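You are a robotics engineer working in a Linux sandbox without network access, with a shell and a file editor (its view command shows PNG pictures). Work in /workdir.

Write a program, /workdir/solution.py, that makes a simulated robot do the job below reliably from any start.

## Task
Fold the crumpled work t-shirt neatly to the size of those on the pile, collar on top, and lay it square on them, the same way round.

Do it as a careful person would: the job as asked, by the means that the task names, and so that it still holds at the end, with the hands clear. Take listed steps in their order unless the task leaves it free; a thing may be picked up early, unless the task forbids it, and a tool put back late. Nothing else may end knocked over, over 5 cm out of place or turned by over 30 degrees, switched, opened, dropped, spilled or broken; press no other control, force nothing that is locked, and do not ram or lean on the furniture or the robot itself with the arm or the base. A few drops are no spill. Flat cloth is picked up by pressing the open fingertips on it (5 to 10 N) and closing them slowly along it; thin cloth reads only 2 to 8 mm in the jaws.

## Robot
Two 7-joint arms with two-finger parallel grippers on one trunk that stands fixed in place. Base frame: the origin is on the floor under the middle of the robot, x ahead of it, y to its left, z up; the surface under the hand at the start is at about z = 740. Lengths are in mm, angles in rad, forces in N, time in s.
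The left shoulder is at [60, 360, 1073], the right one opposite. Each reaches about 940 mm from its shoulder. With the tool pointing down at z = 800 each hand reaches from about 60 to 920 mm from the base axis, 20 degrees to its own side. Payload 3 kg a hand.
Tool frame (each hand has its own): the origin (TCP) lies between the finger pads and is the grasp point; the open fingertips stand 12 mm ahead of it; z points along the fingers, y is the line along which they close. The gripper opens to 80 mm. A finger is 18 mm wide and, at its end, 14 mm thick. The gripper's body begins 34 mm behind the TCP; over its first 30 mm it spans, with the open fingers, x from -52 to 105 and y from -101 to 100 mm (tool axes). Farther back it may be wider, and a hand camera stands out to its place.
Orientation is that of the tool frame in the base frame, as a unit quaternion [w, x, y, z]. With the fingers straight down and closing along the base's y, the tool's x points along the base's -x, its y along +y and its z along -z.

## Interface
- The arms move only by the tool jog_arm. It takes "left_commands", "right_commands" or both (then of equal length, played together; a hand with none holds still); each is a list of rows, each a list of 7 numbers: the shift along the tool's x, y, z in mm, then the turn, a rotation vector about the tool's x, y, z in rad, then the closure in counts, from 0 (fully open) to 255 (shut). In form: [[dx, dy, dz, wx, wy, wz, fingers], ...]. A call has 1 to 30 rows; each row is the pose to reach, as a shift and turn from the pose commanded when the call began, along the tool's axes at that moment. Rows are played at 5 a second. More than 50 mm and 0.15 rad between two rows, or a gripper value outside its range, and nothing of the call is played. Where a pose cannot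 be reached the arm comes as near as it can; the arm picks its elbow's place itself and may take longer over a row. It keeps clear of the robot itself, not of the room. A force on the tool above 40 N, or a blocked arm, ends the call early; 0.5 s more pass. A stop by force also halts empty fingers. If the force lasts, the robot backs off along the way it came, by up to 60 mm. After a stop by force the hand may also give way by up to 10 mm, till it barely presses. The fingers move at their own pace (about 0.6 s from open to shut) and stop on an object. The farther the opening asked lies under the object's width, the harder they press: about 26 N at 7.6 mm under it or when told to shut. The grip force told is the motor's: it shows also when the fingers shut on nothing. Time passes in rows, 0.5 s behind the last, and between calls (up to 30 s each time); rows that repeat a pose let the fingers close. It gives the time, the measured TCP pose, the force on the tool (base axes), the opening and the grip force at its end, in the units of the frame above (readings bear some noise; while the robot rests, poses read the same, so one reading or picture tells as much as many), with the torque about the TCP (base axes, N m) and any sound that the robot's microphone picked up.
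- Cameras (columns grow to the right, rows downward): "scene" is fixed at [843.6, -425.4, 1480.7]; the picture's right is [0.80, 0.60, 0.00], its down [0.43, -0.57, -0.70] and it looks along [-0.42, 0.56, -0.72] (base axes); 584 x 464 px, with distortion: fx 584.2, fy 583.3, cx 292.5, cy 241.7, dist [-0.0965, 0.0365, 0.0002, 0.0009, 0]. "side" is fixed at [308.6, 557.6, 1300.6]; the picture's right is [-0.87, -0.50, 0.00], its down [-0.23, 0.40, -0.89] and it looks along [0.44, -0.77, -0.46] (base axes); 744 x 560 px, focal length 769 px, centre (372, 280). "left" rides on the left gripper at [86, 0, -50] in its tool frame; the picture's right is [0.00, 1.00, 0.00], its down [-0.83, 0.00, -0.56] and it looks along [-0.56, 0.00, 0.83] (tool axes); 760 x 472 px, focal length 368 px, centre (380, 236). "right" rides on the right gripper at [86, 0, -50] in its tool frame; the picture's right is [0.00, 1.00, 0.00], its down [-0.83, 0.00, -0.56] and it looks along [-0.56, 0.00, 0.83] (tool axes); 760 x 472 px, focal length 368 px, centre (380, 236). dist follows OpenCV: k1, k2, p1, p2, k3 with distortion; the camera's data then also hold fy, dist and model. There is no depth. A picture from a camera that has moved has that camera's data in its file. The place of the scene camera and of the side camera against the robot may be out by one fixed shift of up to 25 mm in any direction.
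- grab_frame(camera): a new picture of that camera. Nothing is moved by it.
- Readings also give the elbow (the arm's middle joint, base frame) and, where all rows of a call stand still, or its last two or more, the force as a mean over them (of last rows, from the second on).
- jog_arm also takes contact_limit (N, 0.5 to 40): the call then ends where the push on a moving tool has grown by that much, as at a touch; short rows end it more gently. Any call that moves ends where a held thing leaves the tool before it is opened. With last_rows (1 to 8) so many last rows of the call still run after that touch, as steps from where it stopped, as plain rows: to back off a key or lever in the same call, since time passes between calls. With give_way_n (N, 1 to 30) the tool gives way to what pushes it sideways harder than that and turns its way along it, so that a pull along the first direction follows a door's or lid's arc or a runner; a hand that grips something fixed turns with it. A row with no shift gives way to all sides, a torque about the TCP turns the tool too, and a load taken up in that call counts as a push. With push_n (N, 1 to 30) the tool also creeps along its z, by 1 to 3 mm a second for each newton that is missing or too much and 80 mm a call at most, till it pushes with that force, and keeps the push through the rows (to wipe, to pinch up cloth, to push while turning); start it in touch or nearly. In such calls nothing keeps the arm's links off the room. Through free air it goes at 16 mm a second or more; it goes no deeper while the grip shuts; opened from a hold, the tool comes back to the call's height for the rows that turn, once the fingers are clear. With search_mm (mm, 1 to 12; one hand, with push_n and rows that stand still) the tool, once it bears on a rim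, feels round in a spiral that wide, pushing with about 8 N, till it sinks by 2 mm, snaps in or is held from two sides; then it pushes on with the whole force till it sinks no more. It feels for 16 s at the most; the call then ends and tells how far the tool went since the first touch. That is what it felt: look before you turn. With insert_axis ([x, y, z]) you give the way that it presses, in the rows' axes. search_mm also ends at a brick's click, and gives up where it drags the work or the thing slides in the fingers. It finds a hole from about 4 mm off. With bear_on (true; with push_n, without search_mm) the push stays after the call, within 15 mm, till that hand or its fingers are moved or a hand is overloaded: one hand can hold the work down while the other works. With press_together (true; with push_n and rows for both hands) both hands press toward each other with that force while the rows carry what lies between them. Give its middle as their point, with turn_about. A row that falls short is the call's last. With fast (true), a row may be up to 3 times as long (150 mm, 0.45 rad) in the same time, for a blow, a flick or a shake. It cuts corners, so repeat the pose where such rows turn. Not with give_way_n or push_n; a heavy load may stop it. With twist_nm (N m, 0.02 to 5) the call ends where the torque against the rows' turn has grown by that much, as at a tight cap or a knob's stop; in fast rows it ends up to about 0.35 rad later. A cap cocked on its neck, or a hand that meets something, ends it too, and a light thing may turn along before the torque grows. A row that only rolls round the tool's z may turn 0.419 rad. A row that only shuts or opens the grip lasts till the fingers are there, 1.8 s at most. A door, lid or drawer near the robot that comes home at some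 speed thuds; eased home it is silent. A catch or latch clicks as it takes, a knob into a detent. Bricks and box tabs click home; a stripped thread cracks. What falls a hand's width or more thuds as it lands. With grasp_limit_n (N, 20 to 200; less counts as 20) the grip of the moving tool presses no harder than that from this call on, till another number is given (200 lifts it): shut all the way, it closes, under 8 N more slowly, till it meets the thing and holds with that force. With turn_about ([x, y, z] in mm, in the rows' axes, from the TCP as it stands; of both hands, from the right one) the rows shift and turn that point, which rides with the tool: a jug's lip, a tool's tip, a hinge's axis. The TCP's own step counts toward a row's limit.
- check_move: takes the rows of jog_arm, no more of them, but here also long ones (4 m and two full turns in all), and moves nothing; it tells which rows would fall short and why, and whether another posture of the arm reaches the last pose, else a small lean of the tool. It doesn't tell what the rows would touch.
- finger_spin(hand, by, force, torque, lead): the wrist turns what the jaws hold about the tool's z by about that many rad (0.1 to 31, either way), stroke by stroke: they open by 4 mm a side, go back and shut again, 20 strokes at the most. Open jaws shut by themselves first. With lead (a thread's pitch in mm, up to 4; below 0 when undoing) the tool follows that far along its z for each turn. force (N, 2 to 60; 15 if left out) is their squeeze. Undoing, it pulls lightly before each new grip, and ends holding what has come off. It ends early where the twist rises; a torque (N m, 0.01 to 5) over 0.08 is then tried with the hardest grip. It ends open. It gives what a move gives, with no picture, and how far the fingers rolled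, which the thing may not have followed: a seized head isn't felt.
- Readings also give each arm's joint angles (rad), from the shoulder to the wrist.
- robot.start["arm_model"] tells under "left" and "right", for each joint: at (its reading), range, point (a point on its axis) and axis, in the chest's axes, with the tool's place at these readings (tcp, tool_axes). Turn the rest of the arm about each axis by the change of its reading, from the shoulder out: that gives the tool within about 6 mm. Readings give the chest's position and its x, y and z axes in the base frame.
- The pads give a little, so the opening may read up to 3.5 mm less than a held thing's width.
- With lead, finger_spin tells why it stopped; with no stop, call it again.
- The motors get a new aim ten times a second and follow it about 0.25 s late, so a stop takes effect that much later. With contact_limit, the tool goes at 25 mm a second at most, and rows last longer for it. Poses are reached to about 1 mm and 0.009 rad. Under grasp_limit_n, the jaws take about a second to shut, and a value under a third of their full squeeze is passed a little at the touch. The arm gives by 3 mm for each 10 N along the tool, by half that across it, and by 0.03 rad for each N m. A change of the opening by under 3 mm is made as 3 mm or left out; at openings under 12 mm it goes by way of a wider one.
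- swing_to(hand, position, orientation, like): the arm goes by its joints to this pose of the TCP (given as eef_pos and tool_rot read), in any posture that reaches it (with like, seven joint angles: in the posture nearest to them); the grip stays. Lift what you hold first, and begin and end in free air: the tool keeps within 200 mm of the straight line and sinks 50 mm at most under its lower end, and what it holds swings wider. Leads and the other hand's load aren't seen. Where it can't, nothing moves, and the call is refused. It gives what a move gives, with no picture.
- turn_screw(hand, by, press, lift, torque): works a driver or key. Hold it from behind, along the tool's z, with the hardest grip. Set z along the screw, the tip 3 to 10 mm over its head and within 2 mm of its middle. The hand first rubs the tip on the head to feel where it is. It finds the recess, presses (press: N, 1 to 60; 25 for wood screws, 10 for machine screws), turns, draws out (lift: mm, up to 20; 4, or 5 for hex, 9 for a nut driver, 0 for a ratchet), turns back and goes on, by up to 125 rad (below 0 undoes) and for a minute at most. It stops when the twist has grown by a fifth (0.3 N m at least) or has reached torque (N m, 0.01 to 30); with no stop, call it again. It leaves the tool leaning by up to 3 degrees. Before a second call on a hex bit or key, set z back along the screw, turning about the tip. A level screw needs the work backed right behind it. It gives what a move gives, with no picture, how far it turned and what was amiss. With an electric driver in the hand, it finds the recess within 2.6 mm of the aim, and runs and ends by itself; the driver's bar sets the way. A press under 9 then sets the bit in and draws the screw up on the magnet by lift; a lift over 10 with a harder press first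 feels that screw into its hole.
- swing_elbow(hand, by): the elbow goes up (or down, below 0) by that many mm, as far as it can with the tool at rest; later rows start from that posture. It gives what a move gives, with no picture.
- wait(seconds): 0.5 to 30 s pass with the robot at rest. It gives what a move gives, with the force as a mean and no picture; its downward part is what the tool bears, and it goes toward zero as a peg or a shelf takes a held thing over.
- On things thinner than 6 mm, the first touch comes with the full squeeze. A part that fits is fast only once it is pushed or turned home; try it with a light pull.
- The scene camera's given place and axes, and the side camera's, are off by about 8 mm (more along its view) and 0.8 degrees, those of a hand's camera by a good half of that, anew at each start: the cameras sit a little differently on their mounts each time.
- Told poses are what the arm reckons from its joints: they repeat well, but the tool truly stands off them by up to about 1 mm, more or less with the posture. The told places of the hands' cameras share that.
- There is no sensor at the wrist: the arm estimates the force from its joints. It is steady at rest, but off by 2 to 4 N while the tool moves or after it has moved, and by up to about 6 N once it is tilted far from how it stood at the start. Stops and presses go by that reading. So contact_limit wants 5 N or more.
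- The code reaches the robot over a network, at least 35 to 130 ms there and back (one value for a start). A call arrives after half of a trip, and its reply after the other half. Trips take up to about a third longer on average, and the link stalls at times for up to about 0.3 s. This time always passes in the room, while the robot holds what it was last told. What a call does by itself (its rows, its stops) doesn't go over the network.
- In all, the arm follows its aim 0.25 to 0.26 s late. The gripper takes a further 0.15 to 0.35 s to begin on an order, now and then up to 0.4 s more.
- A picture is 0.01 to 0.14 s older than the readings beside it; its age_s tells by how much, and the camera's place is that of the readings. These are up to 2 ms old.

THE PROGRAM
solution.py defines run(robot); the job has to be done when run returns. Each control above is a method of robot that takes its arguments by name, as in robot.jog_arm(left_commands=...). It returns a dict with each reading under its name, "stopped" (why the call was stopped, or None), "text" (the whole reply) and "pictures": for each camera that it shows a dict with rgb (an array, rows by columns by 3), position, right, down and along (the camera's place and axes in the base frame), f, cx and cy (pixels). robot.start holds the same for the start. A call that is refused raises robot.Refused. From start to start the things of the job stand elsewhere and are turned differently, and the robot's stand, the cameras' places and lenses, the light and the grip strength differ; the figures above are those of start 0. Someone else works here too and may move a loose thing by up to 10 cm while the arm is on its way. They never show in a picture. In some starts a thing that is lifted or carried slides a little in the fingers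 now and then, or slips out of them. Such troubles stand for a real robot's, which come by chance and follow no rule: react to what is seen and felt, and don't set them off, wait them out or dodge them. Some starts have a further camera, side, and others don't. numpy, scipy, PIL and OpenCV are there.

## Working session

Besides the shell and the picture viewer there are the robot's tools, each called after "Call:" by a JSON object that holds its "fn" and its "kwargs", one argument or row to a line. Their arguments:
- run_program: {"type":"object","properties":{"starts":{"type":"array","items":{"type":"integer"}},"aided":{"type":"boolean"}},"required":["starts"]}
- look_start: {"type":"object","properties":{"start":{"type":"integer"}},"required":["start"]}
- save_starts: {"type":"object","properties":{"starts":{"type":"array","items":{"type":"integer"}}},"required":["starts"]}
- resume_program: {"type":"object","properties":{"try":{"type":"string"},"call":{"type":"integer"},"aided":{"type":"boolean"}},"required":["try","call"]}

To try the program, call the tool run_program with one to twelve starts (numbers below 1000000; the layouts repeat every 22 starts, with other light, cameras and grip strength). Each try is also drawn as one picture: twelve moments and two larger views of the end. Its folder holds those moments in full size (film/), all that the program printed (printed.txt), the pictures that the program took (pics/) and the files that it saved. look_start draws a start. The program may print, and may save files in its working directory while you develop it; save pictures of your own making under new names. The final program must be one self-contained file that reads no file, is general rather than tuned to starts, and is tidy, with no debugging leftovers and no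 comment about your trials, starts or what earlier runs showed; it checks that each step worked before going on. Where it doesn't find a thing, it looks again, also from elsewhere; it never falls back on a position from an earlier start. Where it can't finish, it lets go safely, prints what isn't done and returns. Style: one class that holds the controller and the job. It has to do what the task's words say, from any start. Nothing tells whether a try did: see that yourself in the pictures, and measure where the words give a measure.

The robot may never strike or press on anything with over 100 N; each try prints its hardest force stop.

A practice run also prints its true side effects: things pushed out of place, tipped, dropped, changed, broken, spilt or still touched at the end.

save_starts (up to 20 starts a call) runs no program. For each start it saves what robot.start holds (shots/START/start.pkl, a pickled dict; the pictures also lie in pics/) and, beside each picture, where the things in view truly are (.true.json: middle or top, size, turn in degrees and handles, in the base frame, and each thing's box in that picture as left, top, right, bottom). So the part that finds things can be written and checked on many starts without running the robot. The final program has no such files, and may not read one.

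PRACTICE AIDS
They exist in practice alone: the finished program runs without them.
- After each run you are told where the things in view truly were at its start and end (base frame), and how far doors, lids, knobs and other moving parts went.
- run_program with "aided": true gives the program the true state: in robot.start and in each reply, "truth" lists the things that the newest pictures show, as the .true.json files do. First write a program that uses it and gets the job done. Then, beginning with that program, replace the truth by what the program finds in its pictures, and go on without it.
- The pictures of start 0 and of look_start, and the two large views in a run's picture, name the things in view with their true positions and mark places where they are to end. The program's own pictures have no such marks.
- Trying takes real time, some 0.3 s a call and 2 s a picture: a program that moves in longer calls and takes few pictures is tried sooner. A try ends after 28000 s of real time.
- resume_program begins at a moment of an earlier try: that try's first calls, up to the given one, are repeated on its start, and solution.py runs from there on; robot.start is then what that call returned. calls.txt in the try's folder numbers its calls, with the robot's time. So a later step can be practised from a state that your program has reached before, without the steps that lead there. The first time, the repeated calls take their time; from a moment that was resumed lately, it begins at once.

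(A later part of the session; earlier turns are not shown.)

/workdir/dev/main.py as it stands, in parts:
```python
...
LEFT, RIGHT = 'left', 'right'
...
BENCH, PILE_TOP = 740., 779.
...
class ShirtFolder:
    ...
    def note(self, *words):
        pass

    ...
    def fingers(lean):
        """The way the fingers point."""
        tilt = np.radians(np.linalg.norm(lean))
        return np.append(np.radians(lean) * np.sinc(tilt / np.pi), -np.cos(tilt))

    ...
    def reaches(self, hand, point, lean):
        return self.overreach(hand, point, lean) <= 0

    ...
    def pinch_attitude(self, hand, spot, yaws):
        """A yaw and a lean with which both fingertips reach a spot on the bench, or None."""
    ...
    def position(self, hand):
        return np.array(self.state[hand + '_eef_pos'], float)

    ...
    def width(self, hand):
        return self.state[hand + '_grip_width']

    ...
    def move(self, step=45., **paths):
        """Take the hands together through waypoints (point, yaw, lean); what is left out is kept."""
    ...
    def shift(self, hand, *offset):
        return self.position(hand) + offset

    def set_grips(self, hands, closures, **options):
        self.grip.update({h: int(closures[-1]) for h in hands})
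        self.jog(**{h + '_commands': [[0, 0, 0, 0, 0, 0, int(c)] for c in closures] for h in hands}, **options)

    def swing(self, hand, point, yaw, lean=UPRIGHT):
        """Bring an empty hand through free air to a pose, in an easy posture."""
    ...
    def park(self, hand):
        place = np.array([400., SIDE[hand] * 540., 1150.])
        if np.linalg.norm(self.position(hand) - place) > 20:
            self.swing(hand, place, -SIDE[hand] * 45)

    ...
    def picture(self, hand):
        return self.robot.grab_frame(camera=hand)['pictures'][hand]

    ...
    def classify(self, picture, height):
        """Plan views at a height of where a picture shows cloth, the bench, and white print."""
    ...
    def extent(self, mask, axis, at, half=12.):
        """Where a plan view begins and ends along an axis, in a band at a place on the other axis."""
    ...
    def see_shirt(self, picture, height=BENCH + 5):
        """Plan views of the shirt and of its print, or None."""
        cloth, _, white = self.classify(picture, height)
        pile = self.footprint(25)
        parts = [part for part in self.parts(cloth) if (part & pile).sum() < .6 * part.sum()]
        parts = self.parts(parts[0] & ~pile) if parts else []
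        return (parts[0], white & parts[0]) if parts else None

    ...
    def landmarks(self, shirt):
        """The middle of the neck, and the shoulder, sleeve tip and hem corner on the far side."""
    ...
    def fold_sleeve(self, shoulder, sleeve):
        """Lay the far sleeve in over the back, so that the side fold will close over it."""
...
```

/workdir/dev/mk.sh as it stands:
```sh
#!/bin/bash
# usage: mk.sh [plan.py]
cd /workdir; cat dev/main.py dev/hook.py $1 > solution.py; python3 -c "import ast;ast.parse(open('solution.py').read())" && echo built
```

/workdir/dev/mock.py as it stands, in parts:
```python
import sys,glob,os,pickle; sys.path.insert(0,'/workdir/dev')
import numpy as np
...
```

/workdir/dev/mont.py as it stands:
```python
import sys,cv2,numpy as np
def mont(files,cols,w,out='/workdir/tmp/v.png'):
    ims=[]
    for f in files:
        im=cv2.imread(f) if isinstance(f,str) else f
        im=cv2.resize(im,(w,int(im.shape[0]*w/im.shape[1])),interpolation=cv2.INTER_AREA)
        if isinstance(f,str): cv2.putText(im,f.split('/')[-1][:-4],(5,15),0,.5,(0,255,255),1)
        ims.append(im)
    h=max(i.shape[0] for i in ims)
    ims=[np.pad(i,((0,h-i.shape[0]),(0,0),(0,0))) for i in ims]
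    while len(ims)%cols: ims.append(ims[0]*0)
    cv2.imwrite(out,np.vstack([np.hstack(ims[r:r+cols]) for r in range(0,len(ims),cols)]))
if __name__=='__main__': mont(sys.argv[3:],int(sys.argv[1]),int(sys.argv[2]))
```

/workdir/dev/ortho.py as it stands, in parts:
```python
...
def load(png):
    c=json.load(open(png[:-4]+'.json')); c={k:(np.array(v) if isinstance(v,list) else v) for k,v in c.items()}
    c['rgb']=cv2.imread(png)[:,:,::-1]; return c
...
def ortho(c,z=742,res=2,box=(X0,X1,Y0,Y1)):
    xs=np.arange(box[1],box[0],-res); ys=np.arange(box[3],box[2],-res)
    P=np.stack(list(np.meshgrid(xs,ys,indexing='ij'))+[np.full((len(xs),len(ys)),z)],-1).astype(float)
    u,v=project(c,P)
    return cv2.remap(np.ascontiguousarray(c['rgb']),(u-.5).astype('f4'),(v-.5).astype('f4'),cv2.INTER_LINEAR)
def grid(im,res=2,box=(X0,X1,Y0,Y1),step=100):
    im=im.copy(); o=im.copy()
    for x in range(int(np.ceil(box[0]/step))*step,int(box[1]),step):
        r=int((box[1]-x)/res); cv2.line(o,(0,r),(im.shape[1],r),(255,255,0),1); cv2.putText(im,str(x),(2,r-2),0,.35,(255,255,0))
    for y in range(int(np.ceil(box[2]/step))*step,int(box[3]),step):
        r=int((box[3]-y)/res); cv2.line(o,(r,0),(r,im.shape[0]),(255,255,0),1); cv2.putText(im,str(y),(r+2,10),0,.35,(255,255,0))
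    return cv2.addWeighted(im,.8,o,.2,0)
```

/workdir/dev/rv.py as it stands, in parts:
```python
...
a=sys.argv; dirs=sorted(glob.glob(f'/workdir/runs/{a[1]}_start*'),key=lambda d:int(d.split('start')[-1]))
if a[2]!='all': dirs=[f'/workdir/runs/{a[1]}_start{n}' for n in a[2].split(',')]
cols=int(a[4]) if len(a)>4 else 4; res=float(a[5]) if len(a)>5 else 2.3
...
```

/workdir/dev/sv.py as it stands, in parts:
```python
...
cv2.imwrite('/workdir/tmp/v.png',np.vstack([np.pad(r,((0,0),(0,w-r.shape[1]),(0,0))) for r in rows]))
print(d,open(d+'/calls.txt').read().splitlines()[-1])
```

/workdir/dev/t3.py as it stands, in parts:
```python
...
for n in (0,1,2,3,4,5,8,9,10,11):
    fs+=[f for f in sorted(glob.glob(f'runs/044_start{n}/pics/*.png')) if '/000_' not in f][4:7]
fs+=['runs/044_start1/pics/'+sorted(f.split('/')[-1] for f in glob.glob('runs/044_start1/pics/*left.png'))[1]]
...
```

```bash
cd /workdir && awk '$1>=384' runs/045_start12/log.txt | cut -c1-150 | grep -v ' T ' | head -24; echo; awk '$1>=188 && $1<=262' runs/045_start18/log.txt | cut -c1-190 | grep -v ' T '
```

```text
386 neck [2.67 [[710 438] [570 450]]]
386 marks [635 444] -4.81 [840 395] [952 278] [844 -179] area 248436
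386 white 0
386 flat [-161 -159 -161 -161 -159] [283 287 209 205 213] [317 -166] [209 -623]
392   . pinch l:[922 275 758] F[0, 1, 3] w40.0 r:[400 -540 1150] F[0, 0, -2] w80.0 
394   . pinch l:[923 274 758] F[-2, 1, 6] w40.0 r:[400 -540 1150] F[0, 0, -1] w80.0 
397   . pinch l:[925 274 758] F[-1, 1, 7] w4.1 r:[400 -540 1150] F[-1, 0, -2] w80.0 
400   . fold_sleeve l:[809 237 766] F[-1, 1, 1] w3.9 r:[400 -540 1150] F[0, 0, -2] w80.0 
406   . let_go l:[809 237 765] F[-1, 2, 0] w35.0 r:[400 -540 1150] F[0, 0, -2] w80.0 
407   . let_go l:[810 238 855] F[1, 1, 0] w35.0 r:[400 -540 1150] F[0, 0, -2] w80.0 
409   . let_go l:[810 237 855] F[1, 1, 0] w80.0 r:[400 -540 1150] F[0, 0, -2] w80.0 
418   . pinch l:[833 382 760] F[0, 2, 0] w40.0 r:[828 -163 761] F[-2, 1, 0] w40.0 
420   . pinch l:[835 382 755] F[-2, 2, 6] w39.8 r:[829 -163 755] F[-4, 0, 6] w39.8 
427   . pinch l:[835 379 754] F[0, -3, 7] w0.0 r:[830 -161 755] F[-3, 3, 7] w3.9 
427 missed [left]
Traceback (most recent call last):
  File "solution.py", line 840, in run
    try: plan(d); print('ok',round(d.state['clock']),round(time.time()-d.t0))
         ~~~~^^^
  File "solution.py", line 844, in plan
    def plan(d): d.run()
                 ~~~~~^^
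  File "solution.py", line 796, in run
    self.fold()

188 neck [1.11 [[660 473] [512 466]]]
188 marks [585 469] 2.75 [784 416] [919 326] [815 -208] area 263580
188 white 0
188 flat [-145 -147 -149 -145 -141] [273 323 243 241 235] [334 -143] [230 -677]
192   . pinch l:[892 323 760] F[0, -2, 1] w40.1 r:[400 -540 1150] F[0, -1, -1] w79.9 
193   . pinch l:[894 323 757] F[-4, -3, 6] w40.1 r:[400 -540 1150] F[0, -1, -1] w79.9 
200   . pinch l:[895 322 757] F[-2, -3, 6] w4.1 r:[400 -540 1150] F[0, -1, 0] w79.9 
203   . fold_sleeve l:[754 284 767] F[-1, 2, 3] w4.1 r:[400 -540 1150] F[-2, -1, -1] w79.9 
205   . let_go l:[754 284 766] F[-2, 2, 1] w33.8 r:[400 -540 1150] F[-1, -1, -1] w79.9 
206   . let_go l:[754 284 856] F[-1, 0, -1] w34.1 r:[400 -540 1150] F[0, -1, -1] w79.9 
207   . let_go l:[754 285 855] F[-1, 0, 0] w79.9 r:[400 -540 1150] F[-1, -1, -1] w79.9 
214   . pinch l:[777 403 759] F[0, -1, 0] w40.1 r:[800 -192 761] F[0, -1, 1] w40.1 
215   . pinch l:[778 404 754] F[-1, -2, 8] w40.1 r:[800 -192 755] F[-3, -1, 5] w39.8 
216   . pinch l:[778 403 754] F[-1, -1, 1] w24.0 r:[801 -190 755] F[0, 0, 1] w20.9 stopped in row 1 (left hand): the force on the tool passed its limit at 40 N (the readings are from after t
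219   . pinch l:[778 403 754] F[-5, -3, 7] w0.0 r:[802 -190 755] F[-1, -1, 7] w2.9 
219 missed [left]
220   . pinch l:[778 403 754] F[0, -1, -2] w40.1 r:[802 -190 755] F[-2, -1, 8] w2.9 
221   . pinch l:[779 403 780] F[1, -1, -1] w40.1 r:[802 -190 755] F[-3, 0, 8] w2.9 
222   . pinch l:[774 395 760] F[0, -1, 2] w40.1 r:[802 -190 755] F[-3, -1, 8] w2.9 
224   . pinch l:[774 395 756] F[0, -2, 4] w40.1 r:[802 -190 755] F[-3, -2, 8] w2.9 
226   . pinch l:[774 396 753] F[-3, 0, 7] w0.0 r:[802 -190 755] F[-2, -1, 7] w2.9 
226 missed [left]
228   . pinch l:[774 395 754] F[1, 0, 1] w40.1 r:[802 -190 755] F[-3, -2, 7] w2.9 
229   . pinch l:[774 395 780] F[1, -1, -2] w40.1 r:[802 -190 755] F[-2, -2, 7] w2.9 
230   . pinch l:[770 386 760] F[0, 1, 0] w40.1 r:[802 -190 755] F[-3, -1, 7] w2.9 
231   . pinch l:[771 387 756] F[-2, -2, 7] w40.1 r:[802 -190 755] F[-3, -1, 7] w2.9 
238   . pinch l:[772 384 756] F[-2, -3, 7] w2.9 r:[802 -190 755] F[-2, -1, 7] w2.9 
238 far fold 438 719 {left:[771 387] right:[801 -192]} [[692 406 769] [602 -211 769]]
241   . fold_far_side l:[690 407 765] F[-2, -1, 0] w1.9 r:[601 -211 766] F[-1, 2, 0] w2.9 
243   . let_go l:[690 408 765] F[-1, 1, -1] w34.8 r:[601 -212 766] F[-1, 0, 0] w34.8 
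244   . let_go l:[690 408 854] F[0, 0, 0] w34.8 r:[601 -211 855] F[0, 0, 0] w34.8 
245   . let_go l:[690 408 855] F[0, 0, -1] w79.7 r:[601 -211 856] F[0, 0, 0] w79.7 
250 strip -208 464 [[442 706] [442 710] [438 706] [436 700] [442 684] [446 674]]
254 swing refused right [465 -175 877] 10 [4.92 0.87]
257   . swing l:[647 -189 877] F[0, -1, 0] w79.7 r:[451 -260 940] F[-1, 0, 0] w49.7  right hand out of reach, approached as far as the arm can: row 9 (row 9: the arm would meet the other arm
257 TROUBLE the right hand did not reach [ 465. -175.  877.]
259   . let_go l:[646 -189 877] F[0, -1, 0] w34.8 r:[450 -261 940] F[-2, 0, 0] w34.6 
260   . let_go l:[647 -188 967] F[1, -1, 1] w34.8 r:[450 -260 1030] F[0, -1, -2] w34.6 
262   . let_go l:[646 -189 967] F[1, -2, 0] w79.9 r:[450 -260 1030] F[0, -1, -1] w79.9 
```

```bash
cd /workdir && cat > dev/pv.py <<'E'
"""pv.py RUN start:time[,start:time...] [cols res x0 x1 y0 y1 z] : the last look at or before each sim time"""
import sys,glob,re; sys.path.insert(0,'/workdir/dev')
from ortho import *
from mont import mont
a=sys.argv
cols=int(a[3]) if len(a)>3 else 4; res=float(a[4]) if len(a)>4 else 2.6
box=tuple(map(float,a[5:9])) if len(a)>8 else (350,1030,-320,600); z=float(a[9]) if len(a)>9 else 745
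ims=[]
for it in a[2].split(','):
    n,t=it.split(':'); d=f'/workdir/runs/{a[1]}_start{n}'
    times={}
    for l in open(d+'/calls.txt'):
        m=re.match(r'\s*(\d+)\D+?([\d.]+) s',l)
        if m: times[int(m[1])]=float(m[2])
    fs=[f for f in sorted(glob.glob(d+'/pics/*.png')) if '/000_' not in f and ('left' in f or 'right' in f)]
    fs=[f for f in fs if times[int(f.split('/')[-1].split('_')[0])]<=float(t)+1]
    f=fs[-1]; im=grid(ortho(load(f),z,res,box),res,box,100)[:,:,::-1].copy(); im=cv2.convertScaleAbs(im,alpha=1.25)
    cv2.putText(im,f'{n}@{t} '+f.split('/')[-1][:-4],(30,26),0,.5,(255,255,255),1); ims.append(im)
mont(ims,cols,ims[0].shape[1]); print(len(ims),'views')
E
head -8 runs/045_start18/calls.txt | cut -c1-120
```

```text
1 2.8 s swing_to
2 5.2 s swing_to
3 5.3 s grab_frame
4 7.8 s swing_to
5 10.6 s swing_to
6 10.6 s grab_frame
7 13.9 s swing_to
8 15.5 s jog_arm
```

```bash
cd /workdir && nproc; for r in 035 036 037 038 042; do echo $r; grep -o '^\[[0-9.]* real [0-9]*\]' runs/${r}_start1/printed.txt | sed -n '1p;$p' | tr '\n' ' '; echo; done; sed -i "s/times\[int(f.split('\/')\[-1\].split('_')\[0\])\]/times[int(f.split('\/')[-1].split('_')[0])-1]/" dev/pv.py; python3 dev/pv.py 045 18:188,18:250,12:386,20:370,23:340,16:403,21:411,22:265,15:190,22:181 5 2.6
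```

```text
2
035
[105.0 real 17] [120.6 real 85] 
036
[123.8 real 2] [160.3 real 279] 
037
[164.4 real 3] [185.3 real 115] 
038
[163.6 real 3] [221.3 real 242] 
042
[163.7 real 2] [238.7 real 221] Traceback (most recent call last):
  File "/workdir/dev/pv.py", line 16, in <module>
    fs=[f for f in fs if times[int(f.split('/')[-1].split('_')[0])-1]<=float(t)+1]
                         ~~~~~^^^^^^^^^^^^^^^^^^^^^^^^^^^^^^^^^^^^^^^
KeyError: 208
```

View /workdir/tmp/v.png

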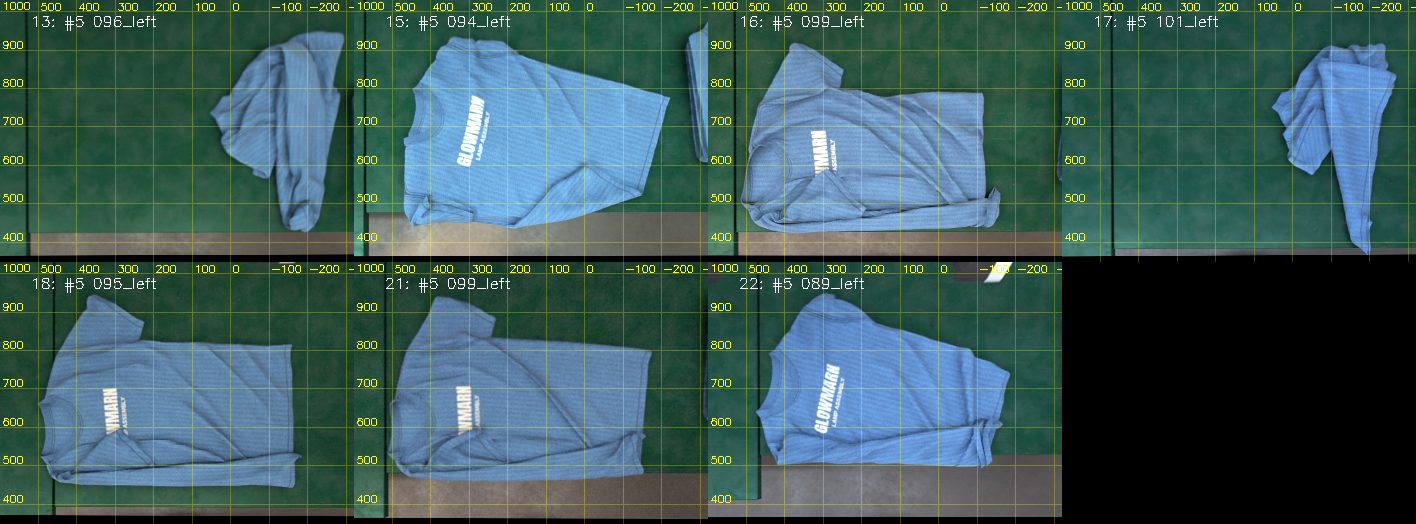

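```bash
cd /workdir && ls runs/045_start18/pics | grep png | tr '\n' ' '; grep grab runs/045_start18/calls.txt | tr '\n' ' '; python3 - <<'E'
s=open('/workdir/dev/pv.py').read()
a=s.index("    times={}"); b=s.index("    f=fs[-1]")
s=s[:a]+'''    times=[float(l.split()[1]) for l in open(d+'/calls.txt') if 'grab_frame' in l]
    fs=[f for f in sorted(glob.glob(d+'/pics/*.png')) if '/000_' not in f]
    fs=[f for f,k in zip(fs,times) if k<=float(t)+1]
'''+s[b:]
open('/workdir/dev/pv.py','w').write(s)
E
python3 dev/pv.py 045 18:188,18:250,12:386,20:370,23:340,16:403,21:411,22:265,15:190,22:181 5 2.6
```

```text
000_left.png 000_right.png 000_scene.png 000_side.png 004_right.png 008_left.png 021_right.png 037_left.png 066_left.png 095_left.png 114_left.png 149_left.png 160_left.png 170_right.png 184_left.png 209_left.png 215_left.png 225_right.png 239_left.png 3 5.3 s grab_frame 6 10.6 s grab_frame 15 37.2 s grab_frame 27 61.8 s grab_frame 50 100.4 s grab_frame 73 147.7 s grab_frame 88 187.9 s grab_frame 119 250.2 s grab_frame 127 268.2 s grab_frame 136 291.5 s grab_frame 148 319.9 s grab_frame 171 364.3 s grab_frame 177 374.1 s grab_frame 186 397.6 s grab_frame 198 426.0 s grab_frame 10 views
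```

View /workdir/tmp/v.png

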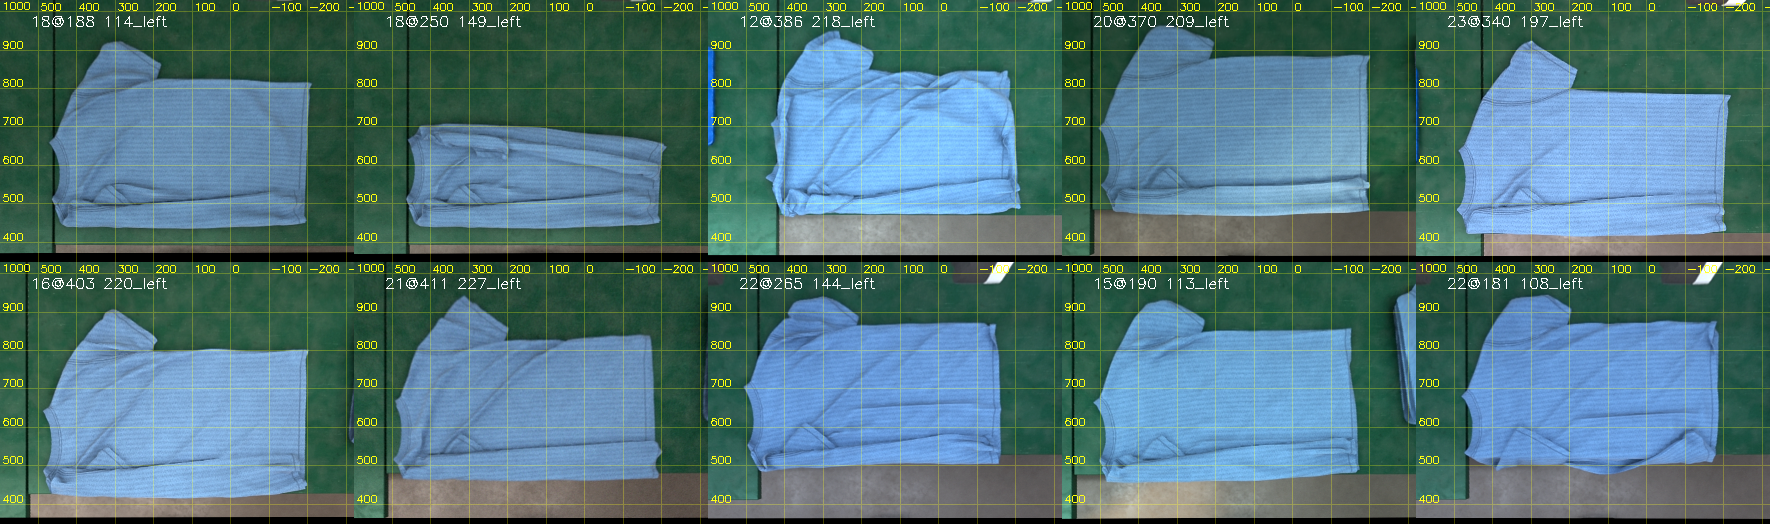

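```bash
cd /workdir && grep ' pile ' runs/045_start18/log.txt | head -1; cat > dev/p1.py <<'E'
def setup(d):
    d.edge,d.near,d.hem=380.,440.,-200.; d.pile=(np.array([707.,-533.]),2.,181.,142.); d.limit=1e4
def trial(d,h,spot,yaw,lean,opening=40,n=2,push=7,pics=False,lift=25):
    c=round(255*(1-opening/80)); d.grip[h]=c; lean=np.array(lean,float)
    p=np.append(spot,BENCH+2)-12*d.fingers(lean)
    d.move(**{h:[(p+[0,0,r],yaw,lean) for r in (50,15,6)]})
    d.set_grips([h],[c]*4,push_n=push); z0=d.position(h)[2]-p[2]
    if pics: d.picture(h)
    t=d.state['clock']
    try: d.set_grips([h],list(np.linspace(c,255,n+1)[1:]),push_n=push)
    except RuntimeError as e: d.note('stop')
    w=d.width(h); t=d.state['clock']-t
    if pics: d.picture(h)
    d.move(**{h:[(d.shift(h,0,0,lift),)]}); w2=d.width(h)
    if pics: d.picture(h)
    d.move(**{h:[(d.shift(h,0,0,4-lift),)]})
    d.grip[h]=c; d.move(**{h:[(None,)]*3+[(d.shift(h,0,0,50),)]})
    d.note('TRIAL',spot,yaw,lean,'op',opening,'n',n,'push',push,'z',z0,'->',w,w2,'t',t)
def plan(d):
    setup(d)
    shirt,_=d.see_shirt(d.picture(LEFT)); neck,sh,sl,hem=d.landmarks(shirt)
    d.fold_sleeve(sh,sl)
    d.move(left=[([700,350,1050],0,(0,0))]); d.picture(LEFT)
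    trial(d,LEFT,sh+[-6,-13],0,(5,0),pics=True)
    d.move(left=[([700,350,1050],0,(0,0))]); d.picture(LEFT)
E
dev/mk.sh dev/p1.py
```

```text
5 pile [[702 -535] 3.5 179 140]
built
```

Call:
{"fn": "resume_program", "kwargs": {
  "try": "045_start18",
  "call": 88,
  "aided": true
}}

```text
start 18: the program ran to its end; ended at 223 s after 22 calls; force stops 0; side effects: none; picture: runs/046_start18/film.png
truly, at the start (base frame, mm): blue work t-shirt middle [530.0, -9.0, 752.0], its own corners (two of the hem, then the upper outer ends) [[483.0, -266.0, 741.0], [630.0, -139.0, 742.0], [595.0, 147.0, 744.0], [510.0, -218.0, 741.0]], the middle of its top edge [632.0, 127.0, 742.0], 33% lying open; folded work t-shirt middle [716.0, -528.0, 769.0], turned -87.0 degrees
truly, at the end (base frame, mm): blue work t-shirt middle [598.0, 160.0, 747.0], its own corners (two of the hem, then the upper outer ends) [[790.0, -206.0, 742.0], [518.0, -181.0, 746.0], [529.0, 342.0, 749.0], [760.0, 287.0, 775.0]], the middle of its top edge [582.0, 456.0, 742.0], 70% lying open; spacer sleeve middle [671.0, 684.0, 765.0], turned -90.0 degrees; spacer sleeve middle [611.0, 684.0, 765.0], turned -90.0 degrees
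ok 223 81
```

```bash
cd /workdir; cat runs/046_start18/log.txt | grep -v ' T ' | cut -c1-120 | tail -12; ls runs/046_start18/pics/*.png; python3 - <<'E'
import sys,glob; sys.path.insert(0,'dev')
from ortho import *; from mont import mont
fs=[f for f in sorted(glob.glob('runs/046_start18/pics/*left.png')) if '/000' not in f][-5:]
box=(600,900,200,520)
ims=[grid(ortho(load(f),745,.6,box),.6,box,50)[:,:,::-1].copy() for f in (fs[0],fs[4])]
ims+=[cv2.resize(cv2.imread(f)[:,130:630],(533,500)) for f in fs[1:4]]
mont([cv2.convertScaleAbs(i,alpha=1.4) for i in ims],3,533)
E
```

```text
206   . let_go l:[755 278 768] F[-2, 1, 1] w34.3 r:[400 -540 1150] F[0, 0, -1] w79.9 
207   . let_go l:[754 279 855] F[-1, 1, 0] w34.3 r:[400 -540 1150] F[0, -1, -1] w79.9 
208   . let_go l:[753 278 855] F[-2, 2, 0] w79.7 r:[400 -540 1150] F[0, -1, 0] w79.9 
211   . plan l:[702 349 1049] F[0, -1, -1] w79.7 r:[400 -540 1150] F[-1, 0, -1] w79.9 
214   . trial l:[776 405 760] F[1, -2, 1] w39.6 r:[400 -540 1150] F[0, -2, -1] w79.9 
215   . trial l:[777 405 754] F[1, -1, 1] w39.6 r:[400 -540 1150] F[0, -2, -1] w79.9 
217   . trial l:[777 406 753] F[-2, -1, 5] w0.0 r:[400 -540 1150] F[0, -2, -1] w79.9 
218   . trial l:[777 405 776] F[0, 0, 0] w0.0 r:[400 -540 1150] F[0, 0, 0] w79.9 
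219   . trial l:[777 405 756] F[0, -1, 0] w0.0 r:[400 -540 1150] F[0, 0, -1] w79.9 
221   . trial l:[776 405 804] F[0, 0, -1] w40.1 r:[400 -540 1150] F[0, 0, -1] w79.9 
221 TRIAL [778 404] 0 [5 0] op 40 n 2 push 7 z -0.05 -> 0 0 t 1.5
223   . plan l:[700 350 1051] F[0, 0, -1] w40.1 r:[401 -540 1150] F[1, -1, -1] w79.9 
runs/046_start18/pics/115_left.png
runs/046_start18/pics/116_left.png
runs/046_start18/pics/127_left.png
runs/046_start18/pics/131_left.png
runs/046_start18/pics/133_left.png
runs/046_start18/pics/135_left.png
runs/046_start18/pics/139_left.png
```

View /workdir/tmp/v.png

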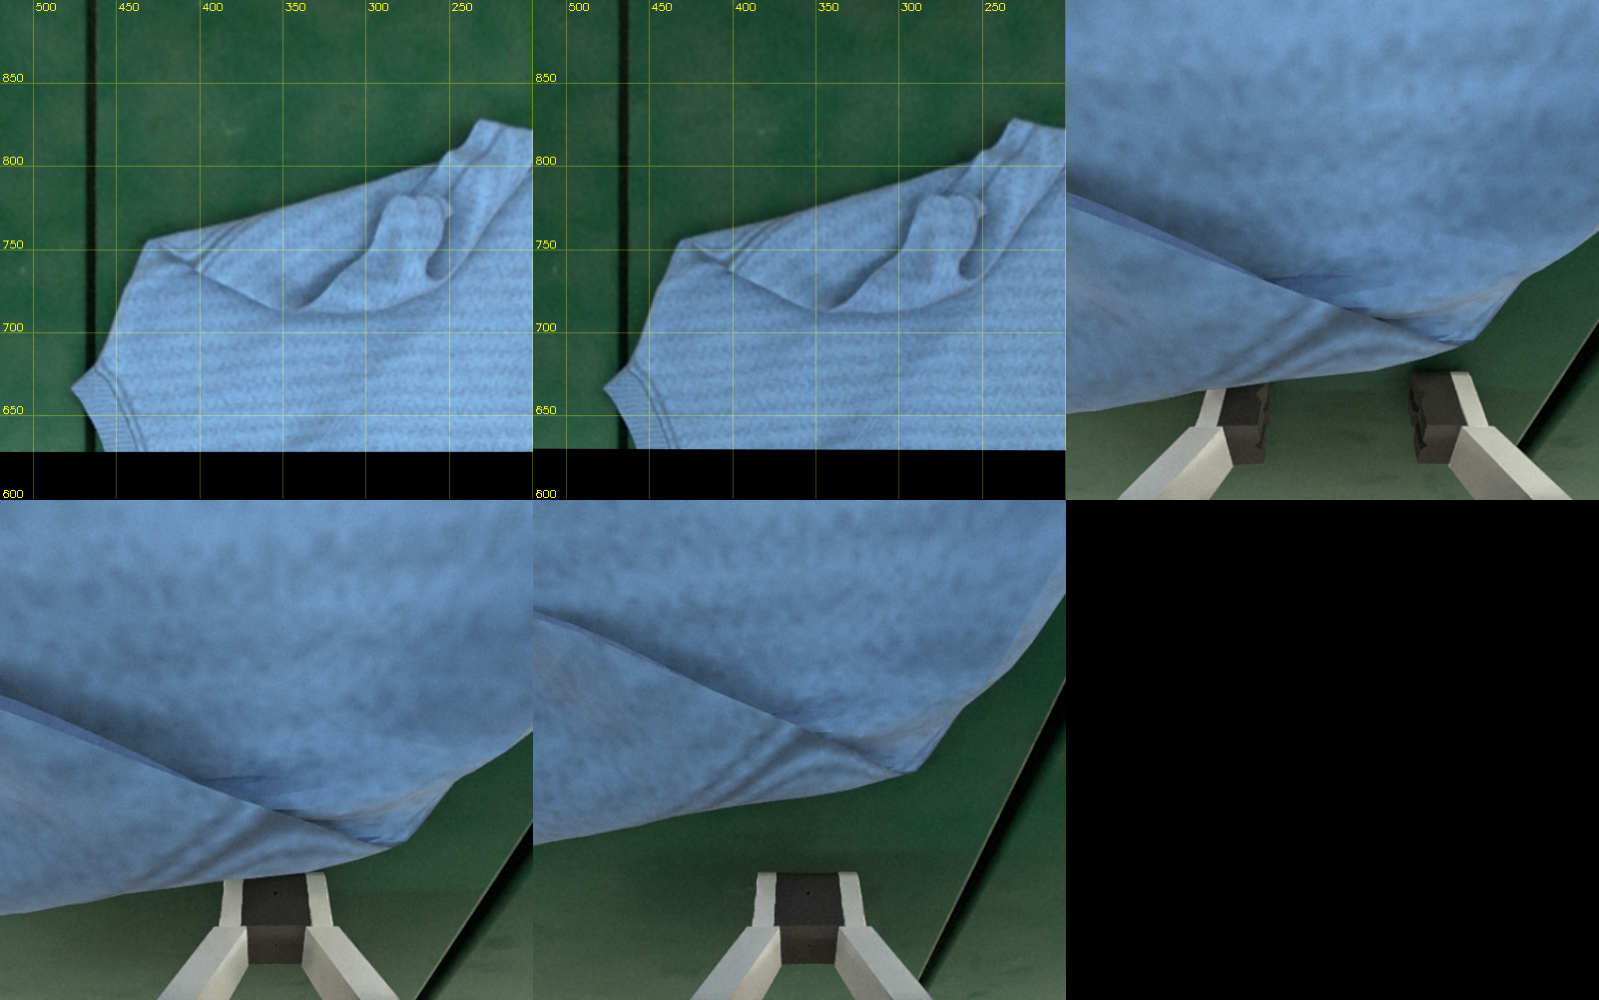

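```bash
cd /workdir && python3 - <<'E'
s=open('dev/p1.py').read()
s=s[:s.index('def plan')]
open('dev/lib.py','w').write(s)
open('dev/p2.py','w').write(s+'''def plan(d):
    setup(d)
    d.swing(LEFT,[600,330,1150],0); d.swing(RIGHT,[700,-150,1100],0,(0,0))
    def edge(h,y):
        d.move(**{h:[([760,y,930],0,(0,0))]}); cloth,_,_=d.classify2(d.picture(h)); return d.extent(cloth,0,y)[1]
    def c2(p):
        try: return d.classify(p,742)
        except RuntimeError: d.note('nobench'); raise
    d.classify2=c2
    for y,inset,tilt,op,n,push in ((-130,12,15,40,2,7),(-50,12,15,40,8,7),(30,12,15,60,2,7),(110,22,15,40,2,7),(-130,12,15,40,2,10),(-50,12,5,40,2,7)):
        x=edge(RIGHT,y); t=tilt
        if y>0: x0=x; 
        h=RIGHT
        if not d.reaches(h,np.array([x-inset,y,754.]),(t,0)):
            d.park(RIGHT); h=LEFT; d.swing(h,[x-30,y,900],0,(t,0))
        trial(d,h,np.array([x-inset,y]),0,(t,0),op,n,push,pics=True)
        if h==LEFT: d.park(LEFT); d.swing(RIGHT,[700,-50,1000],0)
''')
E
dev/mk.sh dev/p2.py
```

```text
built
```

Call:
{"fn": "resume_program", "kwargs": {
  "try": "045_start18",
  "call": 88,
  "aided": true
}}

```text
start 18: the program ran to its end; ended at 326 s after 80 calls; force stops 0; side effects: none; picture: runs/047_start18/film.png
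truly, at the start (base frame, mm): blue work t-shirt middle [530.0, -9.0, 752.0], its own corners (two of the hem, then the upper outer ends) [[483.0, -266.0, 741.0], [630.0, -139.0, 742.0], [595.0, 147.0, 744.0], [510.0, -218.0, 741.0]], the middle of its top edge [632.0, 127.0, 742.0], 33% lying open; folded work t-shirt middle [716.0, -528.0, 769.0], turned -87.0 degrees
truly, at the end (base frame, mm): blue work t-shirt middle [609.0, 155.0, 746.0], its own corners (two of the hem, then the upper outer ends) [[793.0, -187.0, 742.0], [528.0, -178.0, 746.0], [531.0, 338.0, 748.0], [908.0, 299.0, 758.0]], the middle of its top edge [594.0, 436.0, 742.0], 73% lying open
ok 326 344
```

```bash
cd /workdir; grep -E 'TRIAL|Error|stop' runs/047_start18/log.txt
```

```text
208 TRIAL [802 -130] 0 [15 0] op 40 n 2 push 7 z 2.81 -> 2.4 2.4 t 6.5
225 TRIAL [804 -50] 0 [15 0] op 40 n 8 push 7 z 2.51 -> 3.8 2.2 t 7.5
246 TRIAL [802 30] 0 [15 0] op 60 n 2 push 7 z 3.51 -> 3.6 3.4 t 6.9
275 TRIAL [792 110] 0 [15 0] op 40 n 2 push 7 z 3.41 -> 2.6 2.6 t 6.4
297 TRIAL [804 -130] 0 [15 0] op 40 n 2 push 10 z 2.81 -> 2.4 2.4 t 6.9
319 TRIAL [810 -50] 0 [5 0] op 40 n 2 push 7 z 8.65 -> 2.4 2.4 t 6.5
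```

```bash
cd /workdir && for n in 12 13 15 16 17 18 19 20 21 22; do echo "== $n"; grep -B2 -m1 ' shoulder ' runs/045_start$n/log.txt | cut -c1-200; done; python3 dev/pv.py 045 12:99,16:108,19:106,21:103,18:100,22:97 3 .6 740 960 130 420
```

```text
== 12
99   T 5 [[467 -220 772] [816 104 753] [474 556 754] [860 49 741]] neck [801 397 742] open 0.57 top 776 box 
99 neck [1.81 [[866 354] [757 466]]]
99 shoulder 100 [882 257]
== 13
107   T 5 [[446 -223 752] [716 74 741] [430 547 765] [913 68 741]] neck [760 408 742] open 0.63 top 777 box 
107 neck [2 [[834 381] [718 487]]]
107 shoulder 100 [861 286]
== 15
102   T 5 [[465 -194 759] [808 104 757] [539 601 743] [889 174 751]] neck [675 484 742] open 0.57 top 769 box 
102 neck [6.54 [[827 324] [749 456]]]
102 shoulder 100 [860 232]
== 16
108   T 5 [[443 -212 768] [792 98 767] [453 525 748] [848 33 741]] neck [792 383 743] open 0.53 top 777 box 
108 neck [1.33 [[858 350] [753 462]]]
108 shoulder 100 [869 252]
== 17
96   T 5 [[440 -215 771] [791 106 757] [476 576 747] [878 94 742]] neck [729 432 742] open 0.57 top 773 box 
96 neck [0.9 [[802 396] [686 498]]]
96 shoulder 100 [829 300]
== 18
100   T 5 [[438 -193 760] [722 111 754] [452 567 746] [884 44 741]] neck [778 399 742] open 0.62 top 781 box 
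100 neck [2.97 [[856 356] [750 466]]]
100 shoulder 100 [866 257]
== 19
106   T 5 [[442 -206 759] [790 104 756] [458 559 756] [848 85 741]] neck [760 418 744] open 0.56 top 773 box 
106 neck [2.07 [[838 379] [722 487]]]
106 shoulder 100 [856 284]
== 20
97   T 5 [[470 -211 759] [779 102 742] [459 548 767] [939 62 745]] neck [782 400 742] open 0.59 top 777 box 
97 neck [3.02 [[868 365] [752 474]]]
97 shoulder 100 [890 268]
== 21
103   T 5 [[460 -211 763] [807 86 755] [457 544 750] [935 46 742]] neck [799 394 742] open 0.57 top 775 box 
103 neck [0.92 [[868 357] [758 463]]]
103 shoulder 100 [889 260]
== 22
97   T 5 [[514 -203 769] [863 113 763] [618 598 746] [899 167 741]] neck [718 481 742] open 0.57 top 773 box 
97 neck [6.12 [[864 314] [789 452]]]
97 shoulder 100 [889 220]
6 views
```

View /workdir/tmp/v.png

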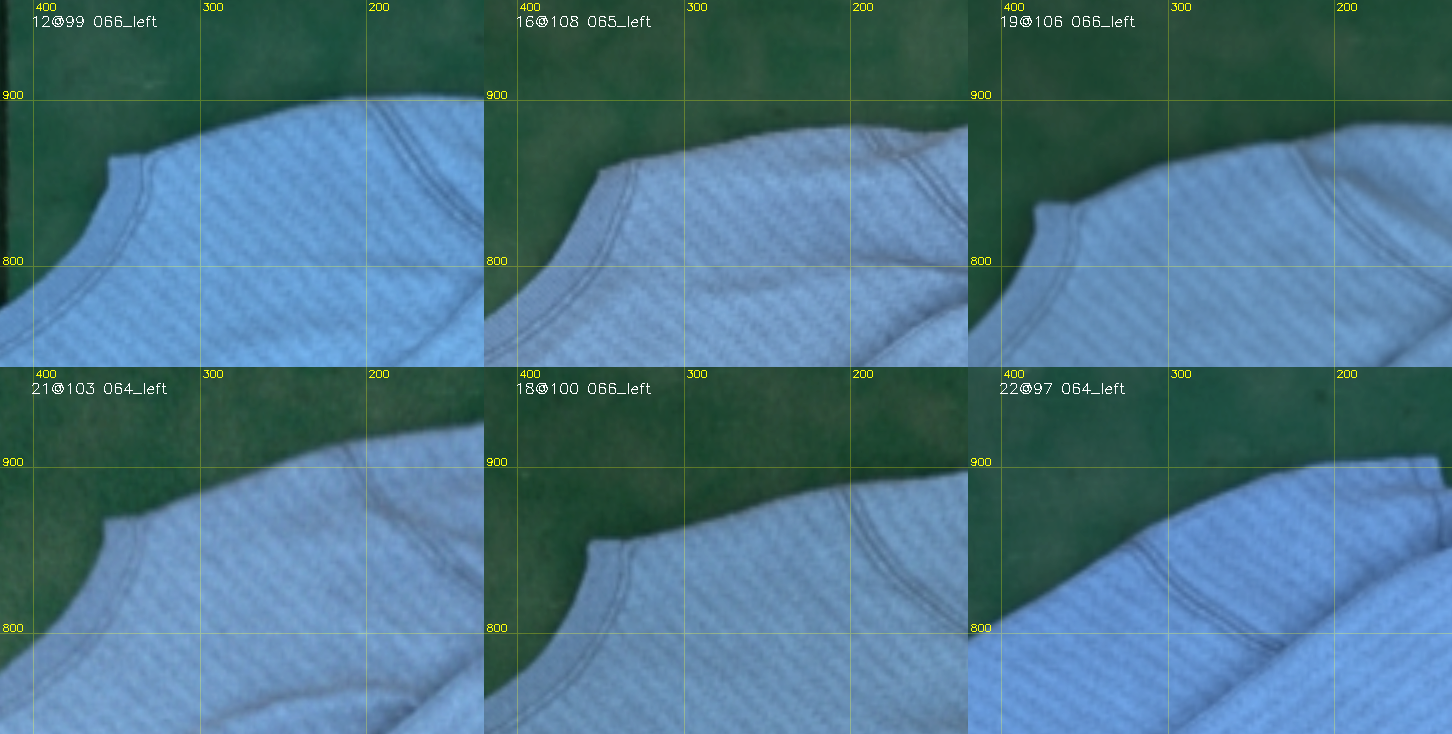

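```bash
cd /workdir && python3 - <<'E'
s=open('dev/lib.py').read()
s=s.replace("def trial(d,h,spot,yaw,lean,opening=40,n=2,push=7,pics=False,lift=25):","def trial(d,h,spot,yaw,lean,opening=40,n=2,push=7,pics=False,lift=25,plain=False):")
s=s.replace("    try: d.set_grips([h],list(np.linspace(c,255,n+1)[1:]),push_n=push)","    try: d.set_grips([h],list(np.linspace(c,255,n+1)[1:]),**({} if plain else {'push_n':push}))")
s=s.replace("'t',t)","'t',t,'plain',plain)")
open('dev/lib.py','w').write(s)
open('dev/p2.py','w').write(s+'''def plan(d):
    setup(d)
    h=LEFT
    d.swing(h,[760,330,900],0)
    u=d.unit
    trial(d,h,np.array([745.,424.]),-45,15*u(-45),pics=True)
    trial(d,h,np.array([808.,140.]),-45,15*u(-45),pics=True)
    d.park(LEFT); h=RIGHT; d.swing(h,[760,0,900],0)
    trial(d,h,np.array([806.,30.]),45,17*u(45),pics=True)
    trial(d,h,np.array([806.,-60.]),-45,19*u(-45)*0+5*u(-45) if d.reaches(h,np.array([806,-60,754.]),5*u(-45)) else (15,0),pics=True)
    trial(d,h,np.array([802.,-150.]),0,(15,0),plain=True,pics=True)
    trial(d,h,np.array([700.,-185.]),0,(5,0),plain=True,n=1,pics=True)
''')
E
dev/mk.sh dev/p2.py
```

```text
built
```

Call:
{"fn": "resume_program", "kwargs": {
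  "try": "045_start18",
  "call": 88,
  "aided": true
}}

```text
start 18: the program ran to its end; ended at 274 s after 57 calls; force stops 0; side effects: none; picture: runs/048_start18/film.png
truly, at the start (base frame, mm): blue work t-shirt middle [530.0, -9.0, 752.0], its own corners (two of the hem, then the upper outer ends) [[483.0, -266.0, 741.0], [630.0, -139.0, 742.0], [595.0, 147.0, 744.0], [510.0, -218.0, 741.0]], the middle of its top edge [632.0, 127.0, 742.0], 33% lying open; folded work t-shirt middle [716.0, -528.0, 769.0], turned -87.0 degrees
truly, at the end (base frame, mm): blue work t-shirt middle [611.0, 163.0, 746.0], its own corners (two of the hem, then the upper outer ends) [[790.0, -192.0, 742.0], [542.0, -174.0, 746.0], [529.0, 341.0, 749.0], [911.0, 320.0, 751.0]], the middle of its top edge [588.0, 457.0, 742.0], 75% lying open; folded work t-shirt middle [716.0, -528.0, 769.0], turned -87.0 degrees; folded work t-shirt middle [721.0, -533.0, 749.0], turned -90.0 degrees
ok 274 271
```

```bash
cd /workdir; grep -E 'TRIAL|Error|stop' runs/048_start18/log.txt; grep -v ' T ' runs/048_start18/log.txt | tail -15 | cut -c1-130
```

```text
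204 TRIAL [745 424] -45 [10.61 -10.61] op 40 n 2 push 7 z 3.01 -> 3.8 3.6 t 6.5 plain False
220 TRIAL [808 140] -45 [10.61 -10.61] op 40 n 2 push 7 z 3.31 -> 2.9 2.6 t 6.6 plain False
236 TRIAL [806 30] 45 [12.02 12.02] op 40 n 2 push 7 z 3.22 -> 1.7 1.7 t 1.7 plain False
252 TRIAL [806 -60] -45 [15 0] op 40 n 2 push 7 z 7.71 -> 2.4 2.4 t 6.3 plain False
266 TRIAL [802 -150] 0 [15 0] op 40 n 2 push 7 z 2.71 -> 2.9 2.6 t 6.6 plain True
274 TRIAL [700 -185] 0 [5 0] op 40 n 1 push 7 z 0.65 -> 1.9 1.9 t 1.3 plain True
252 TRIAL [806 -60] -45 [15 0] op 40 n 2 push 7 z 7.71 -> 2.4 2.4 t 6.3 plain False
254   . trial l:[400 540 1150] F[0, -1, -1] w39.6 r:[800 -151 761] F[0, -1, 0] w39.4 
256   . trial l:[400 540 1150] F[0, -1, -1] w39.6 r:[802 -150 756] F[-5, 0, 7] w39.4 
262   . trial l:[400 540 1150] F[0, -1, -1] w39.6 r:[802 -150 756] F[-1, 0, 6] w2.9 
263   . trial l:[400 540 1149] F[0, -1, -1] w39.6 r:[802 -151 778] F[1, -1, -2] w2.6 
264   . trial l:[400 540 1149] F[0, -1, -1] w39.6 r:[802 -150 757] F[1, -1, 0] w2.6 
266   . trial l:[401 540 1149] F[1, 0, -1] w39.6 r:[802 -150 807] F[0, -1, -1] w39.6 
266 TRIAL [802 -150] 0 [15 0] op 40 n 2 push 7 z 2.71 -> 2.9 2.6 t 6.6 plain True
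268   . trial l:[400 540 1149] F[0, -1, -1] w39.6 r:[699 -186 759] F[-1, -1, 0] w39.6 
269   . trial l:[400 540 1150] F[0, -1, -1] w39.6 r:[700 -185 755] F[-4, -2, 6] w39.6 
270   . trial l:[400 540 1149] F[0, -1, -1] w39.6 r:[701 -184 755] F[0, 1, 6] w1.9 
271   . trial l:[401 540 1149] F[0, 0, -1] w39.6 r:[700 -186 776] F[0, 0, -2] w1.9 
272   . trial l:[400 540 1149] F[0, 0, -1] w39.6 r:[700 -186 757] F[0, 0, 1] w1.9 
274   . trial l:[401 540 1149] F[0, 0, -2] w39.6 r:[700 -185 805] F[-1, 0, -1] w40.1 
274 TRIAL [700 -185] 0 [5 0] op 40 n 1 push 7 z 0.65 -> 1.9 1.9 t 1.3 plain True
```

```bash
cd /workdir && grep grab runs/045_start12/calls.txt | head -5; python3 - <<'E'
s=open('dev/lib.py').read()
open('dev/p2.py','w').write(s+'''def plan(d):
    setup(d)
    h=LEFT; spot=np.array([882.,257.])
    yaw,lean=d.pinch_attitude(h,spot,[0,-180]); d.note(yaw,lean)
    d.swing(h,[870,257,870],yaw,lean); d.picture(h)
    trial(d,h,spot,yaw,lean,pics=True)
''')
E
dev/mk.sh dev/p2.py
```

```text
3 5.2 s grab_frame
6 10.6 s grab_frame
15 33.2 s grab_frame
27 58.7 s grab_frame
50 99.1 s grab_frame
built
```

Call:
{"fn": "resume_program", "kwargs": {
  "try": "045_start12",
  "call": 50,
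  "aided": true
}}

```text
start 12: the program ran to its end; ended at 116 s after 11 calls; force stops 0; side effects: work tee is still touched; picture: runs/049_start12/film.png
truly, at the start (base frame, mm): blue work t-shirt middle [678.0, -36.0, 752.0], its own corners (two of the hem, then the upper outer ends) [[670.0, -298.0, 741.0], [797.0, -150.0, 742.0], [720.0, 127.0, 744.0], [690.0, -246.0, 741.0]], the middle of its top edge [760.0, 114.0, 742.0], 33% lying open; spacer sleeve middle [711.0, 634.0, 765.0], turned -90.0 degrees
truly, at the end (base frame, mm): blue work t-shirt middle [657.0, 188.0, 748.0], its own corners (two of the hem, then the upper outer ends) [[467.0, -220.0, 772.0], [813.0, 106.0, 752.0], [485.0, 560.0, 754.0], [862.0, 60.0, 741.0]], the middle of its top edge [807.0, 386.0, 742.0], 56% lying open; spacer sleeve middle [771.0, 634.0, 765.0], turned -90.0 degrees; spacer sleeve middle [711.0, 634.0, 765.0], turned -90.0 degrees; folded work t-shirt middle [727.0, -533.0, 769.0], turned -89.0 degrees; folded work t-shirt middle [734.0, -541.0, 749.0], turned -92.0 degrees
ok 116 73
```

```bash
cd /workdir; grep -v ' T ' runs/049_start12/log.txt | tail -15 | cut -c1-130; python3 - <<'E'
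import sys,glob; sys.path.insert(0,'dev')
from ortho import *; from mont import mont
fs=[f for f in sorted(glob.glob('runs/049_start12/pics/*left.png')) if '/000' not in f][-4:]
ims=[cv2.imread(f)[100:,180:580] for f in fs]
mont([cv2.convertScaleAbs(i,alpha=1.4) for i in ims],4,400)
E
```

```text
99 0 [15 0]
103   . trial l:[878 257 760] F[2, 0, 0] w40.0 r:[468 -200 774] F[-2, 1, -2] w3.0 
104   . trial l:[882 257 756] F[-3, 2, 7] w40.0 r:[467 -200 775] F[-2, 1, -2] w3.0 
111   . trial l:[883 258 756] F[-1, 2, 7] w2.3 r:[468 -200 775] F[-2, 1, -3] w3.0 
112   . trial l:[881 257 773] F[0, 2, -3] w2.3 r:[468 -200 774] F[-2, 1, -2] w3.0 
113   . trial l:[882 257 757] F[-2, -1, 3] w2.3 r:[468 -200 774] F[-2, 1, -2] w3.0 
116   . trial l:[883 257 804] F[0, 1, 0] w40.2 r:[468 -200 774] F[-2, 0, -2] w3.0 
116 TRIAL [882 257] 0 [15 0] op 40 n 2 push 7 z 2.81 -> 2.3 2.3 t 6.6 plain False
```

View /workdir/tmp/v.png

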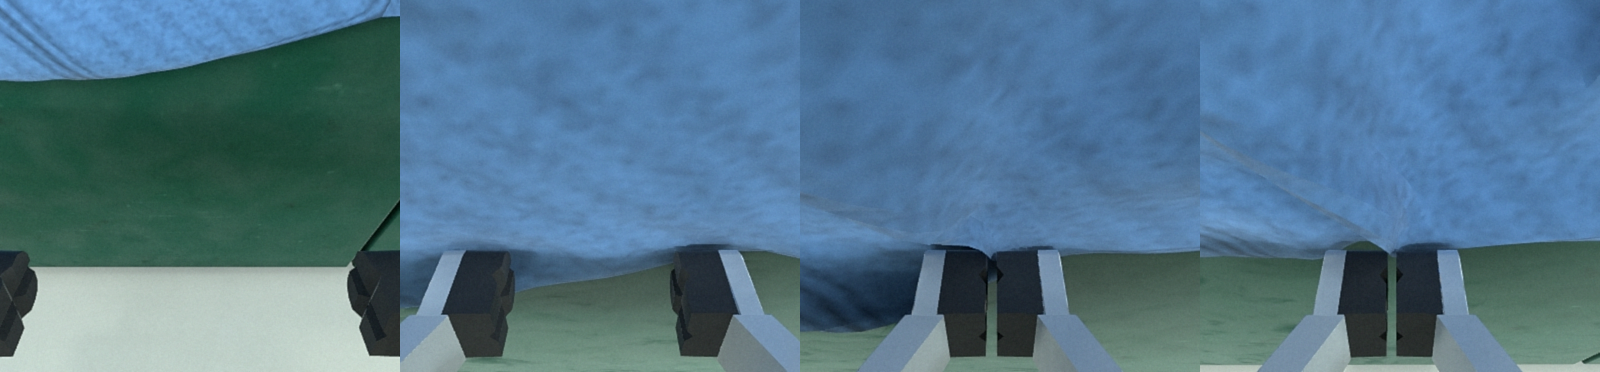

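```bash
cd /workdir && python3 - <<'E'
import sys,glob; sys.path.insert(0,'dev')
from ortho import *; from mont import mont
fs=[f for f in sorted(glob.glob('runs/049_start12/pics/*left.png')) if '/000' not in f][-4:-2]
box=(820,920,190,330)
ims=[grid(ortho(load(f),743,.3,box),.3,box,20)[:,:,::-1].copy() for f in ['runs/045_start12/pics/066_left.png']+fs]
mont([cv2.convertScaleAbs(i,alpha=1.4) for i in ims],3,466)
for f in fs: p=load(f); print(p['position'],p['along'],p['f'],p['cx'],p['cy'])
E
```

```text
[773.4 257.5 896.7] [ 0.7545 -0.0032 -0.6563] 368.3 380.0 236.0
[785.5 257.  782.1] [ 0.7628  0.0048 -0.6466] 368.3 380.0 236.0
```

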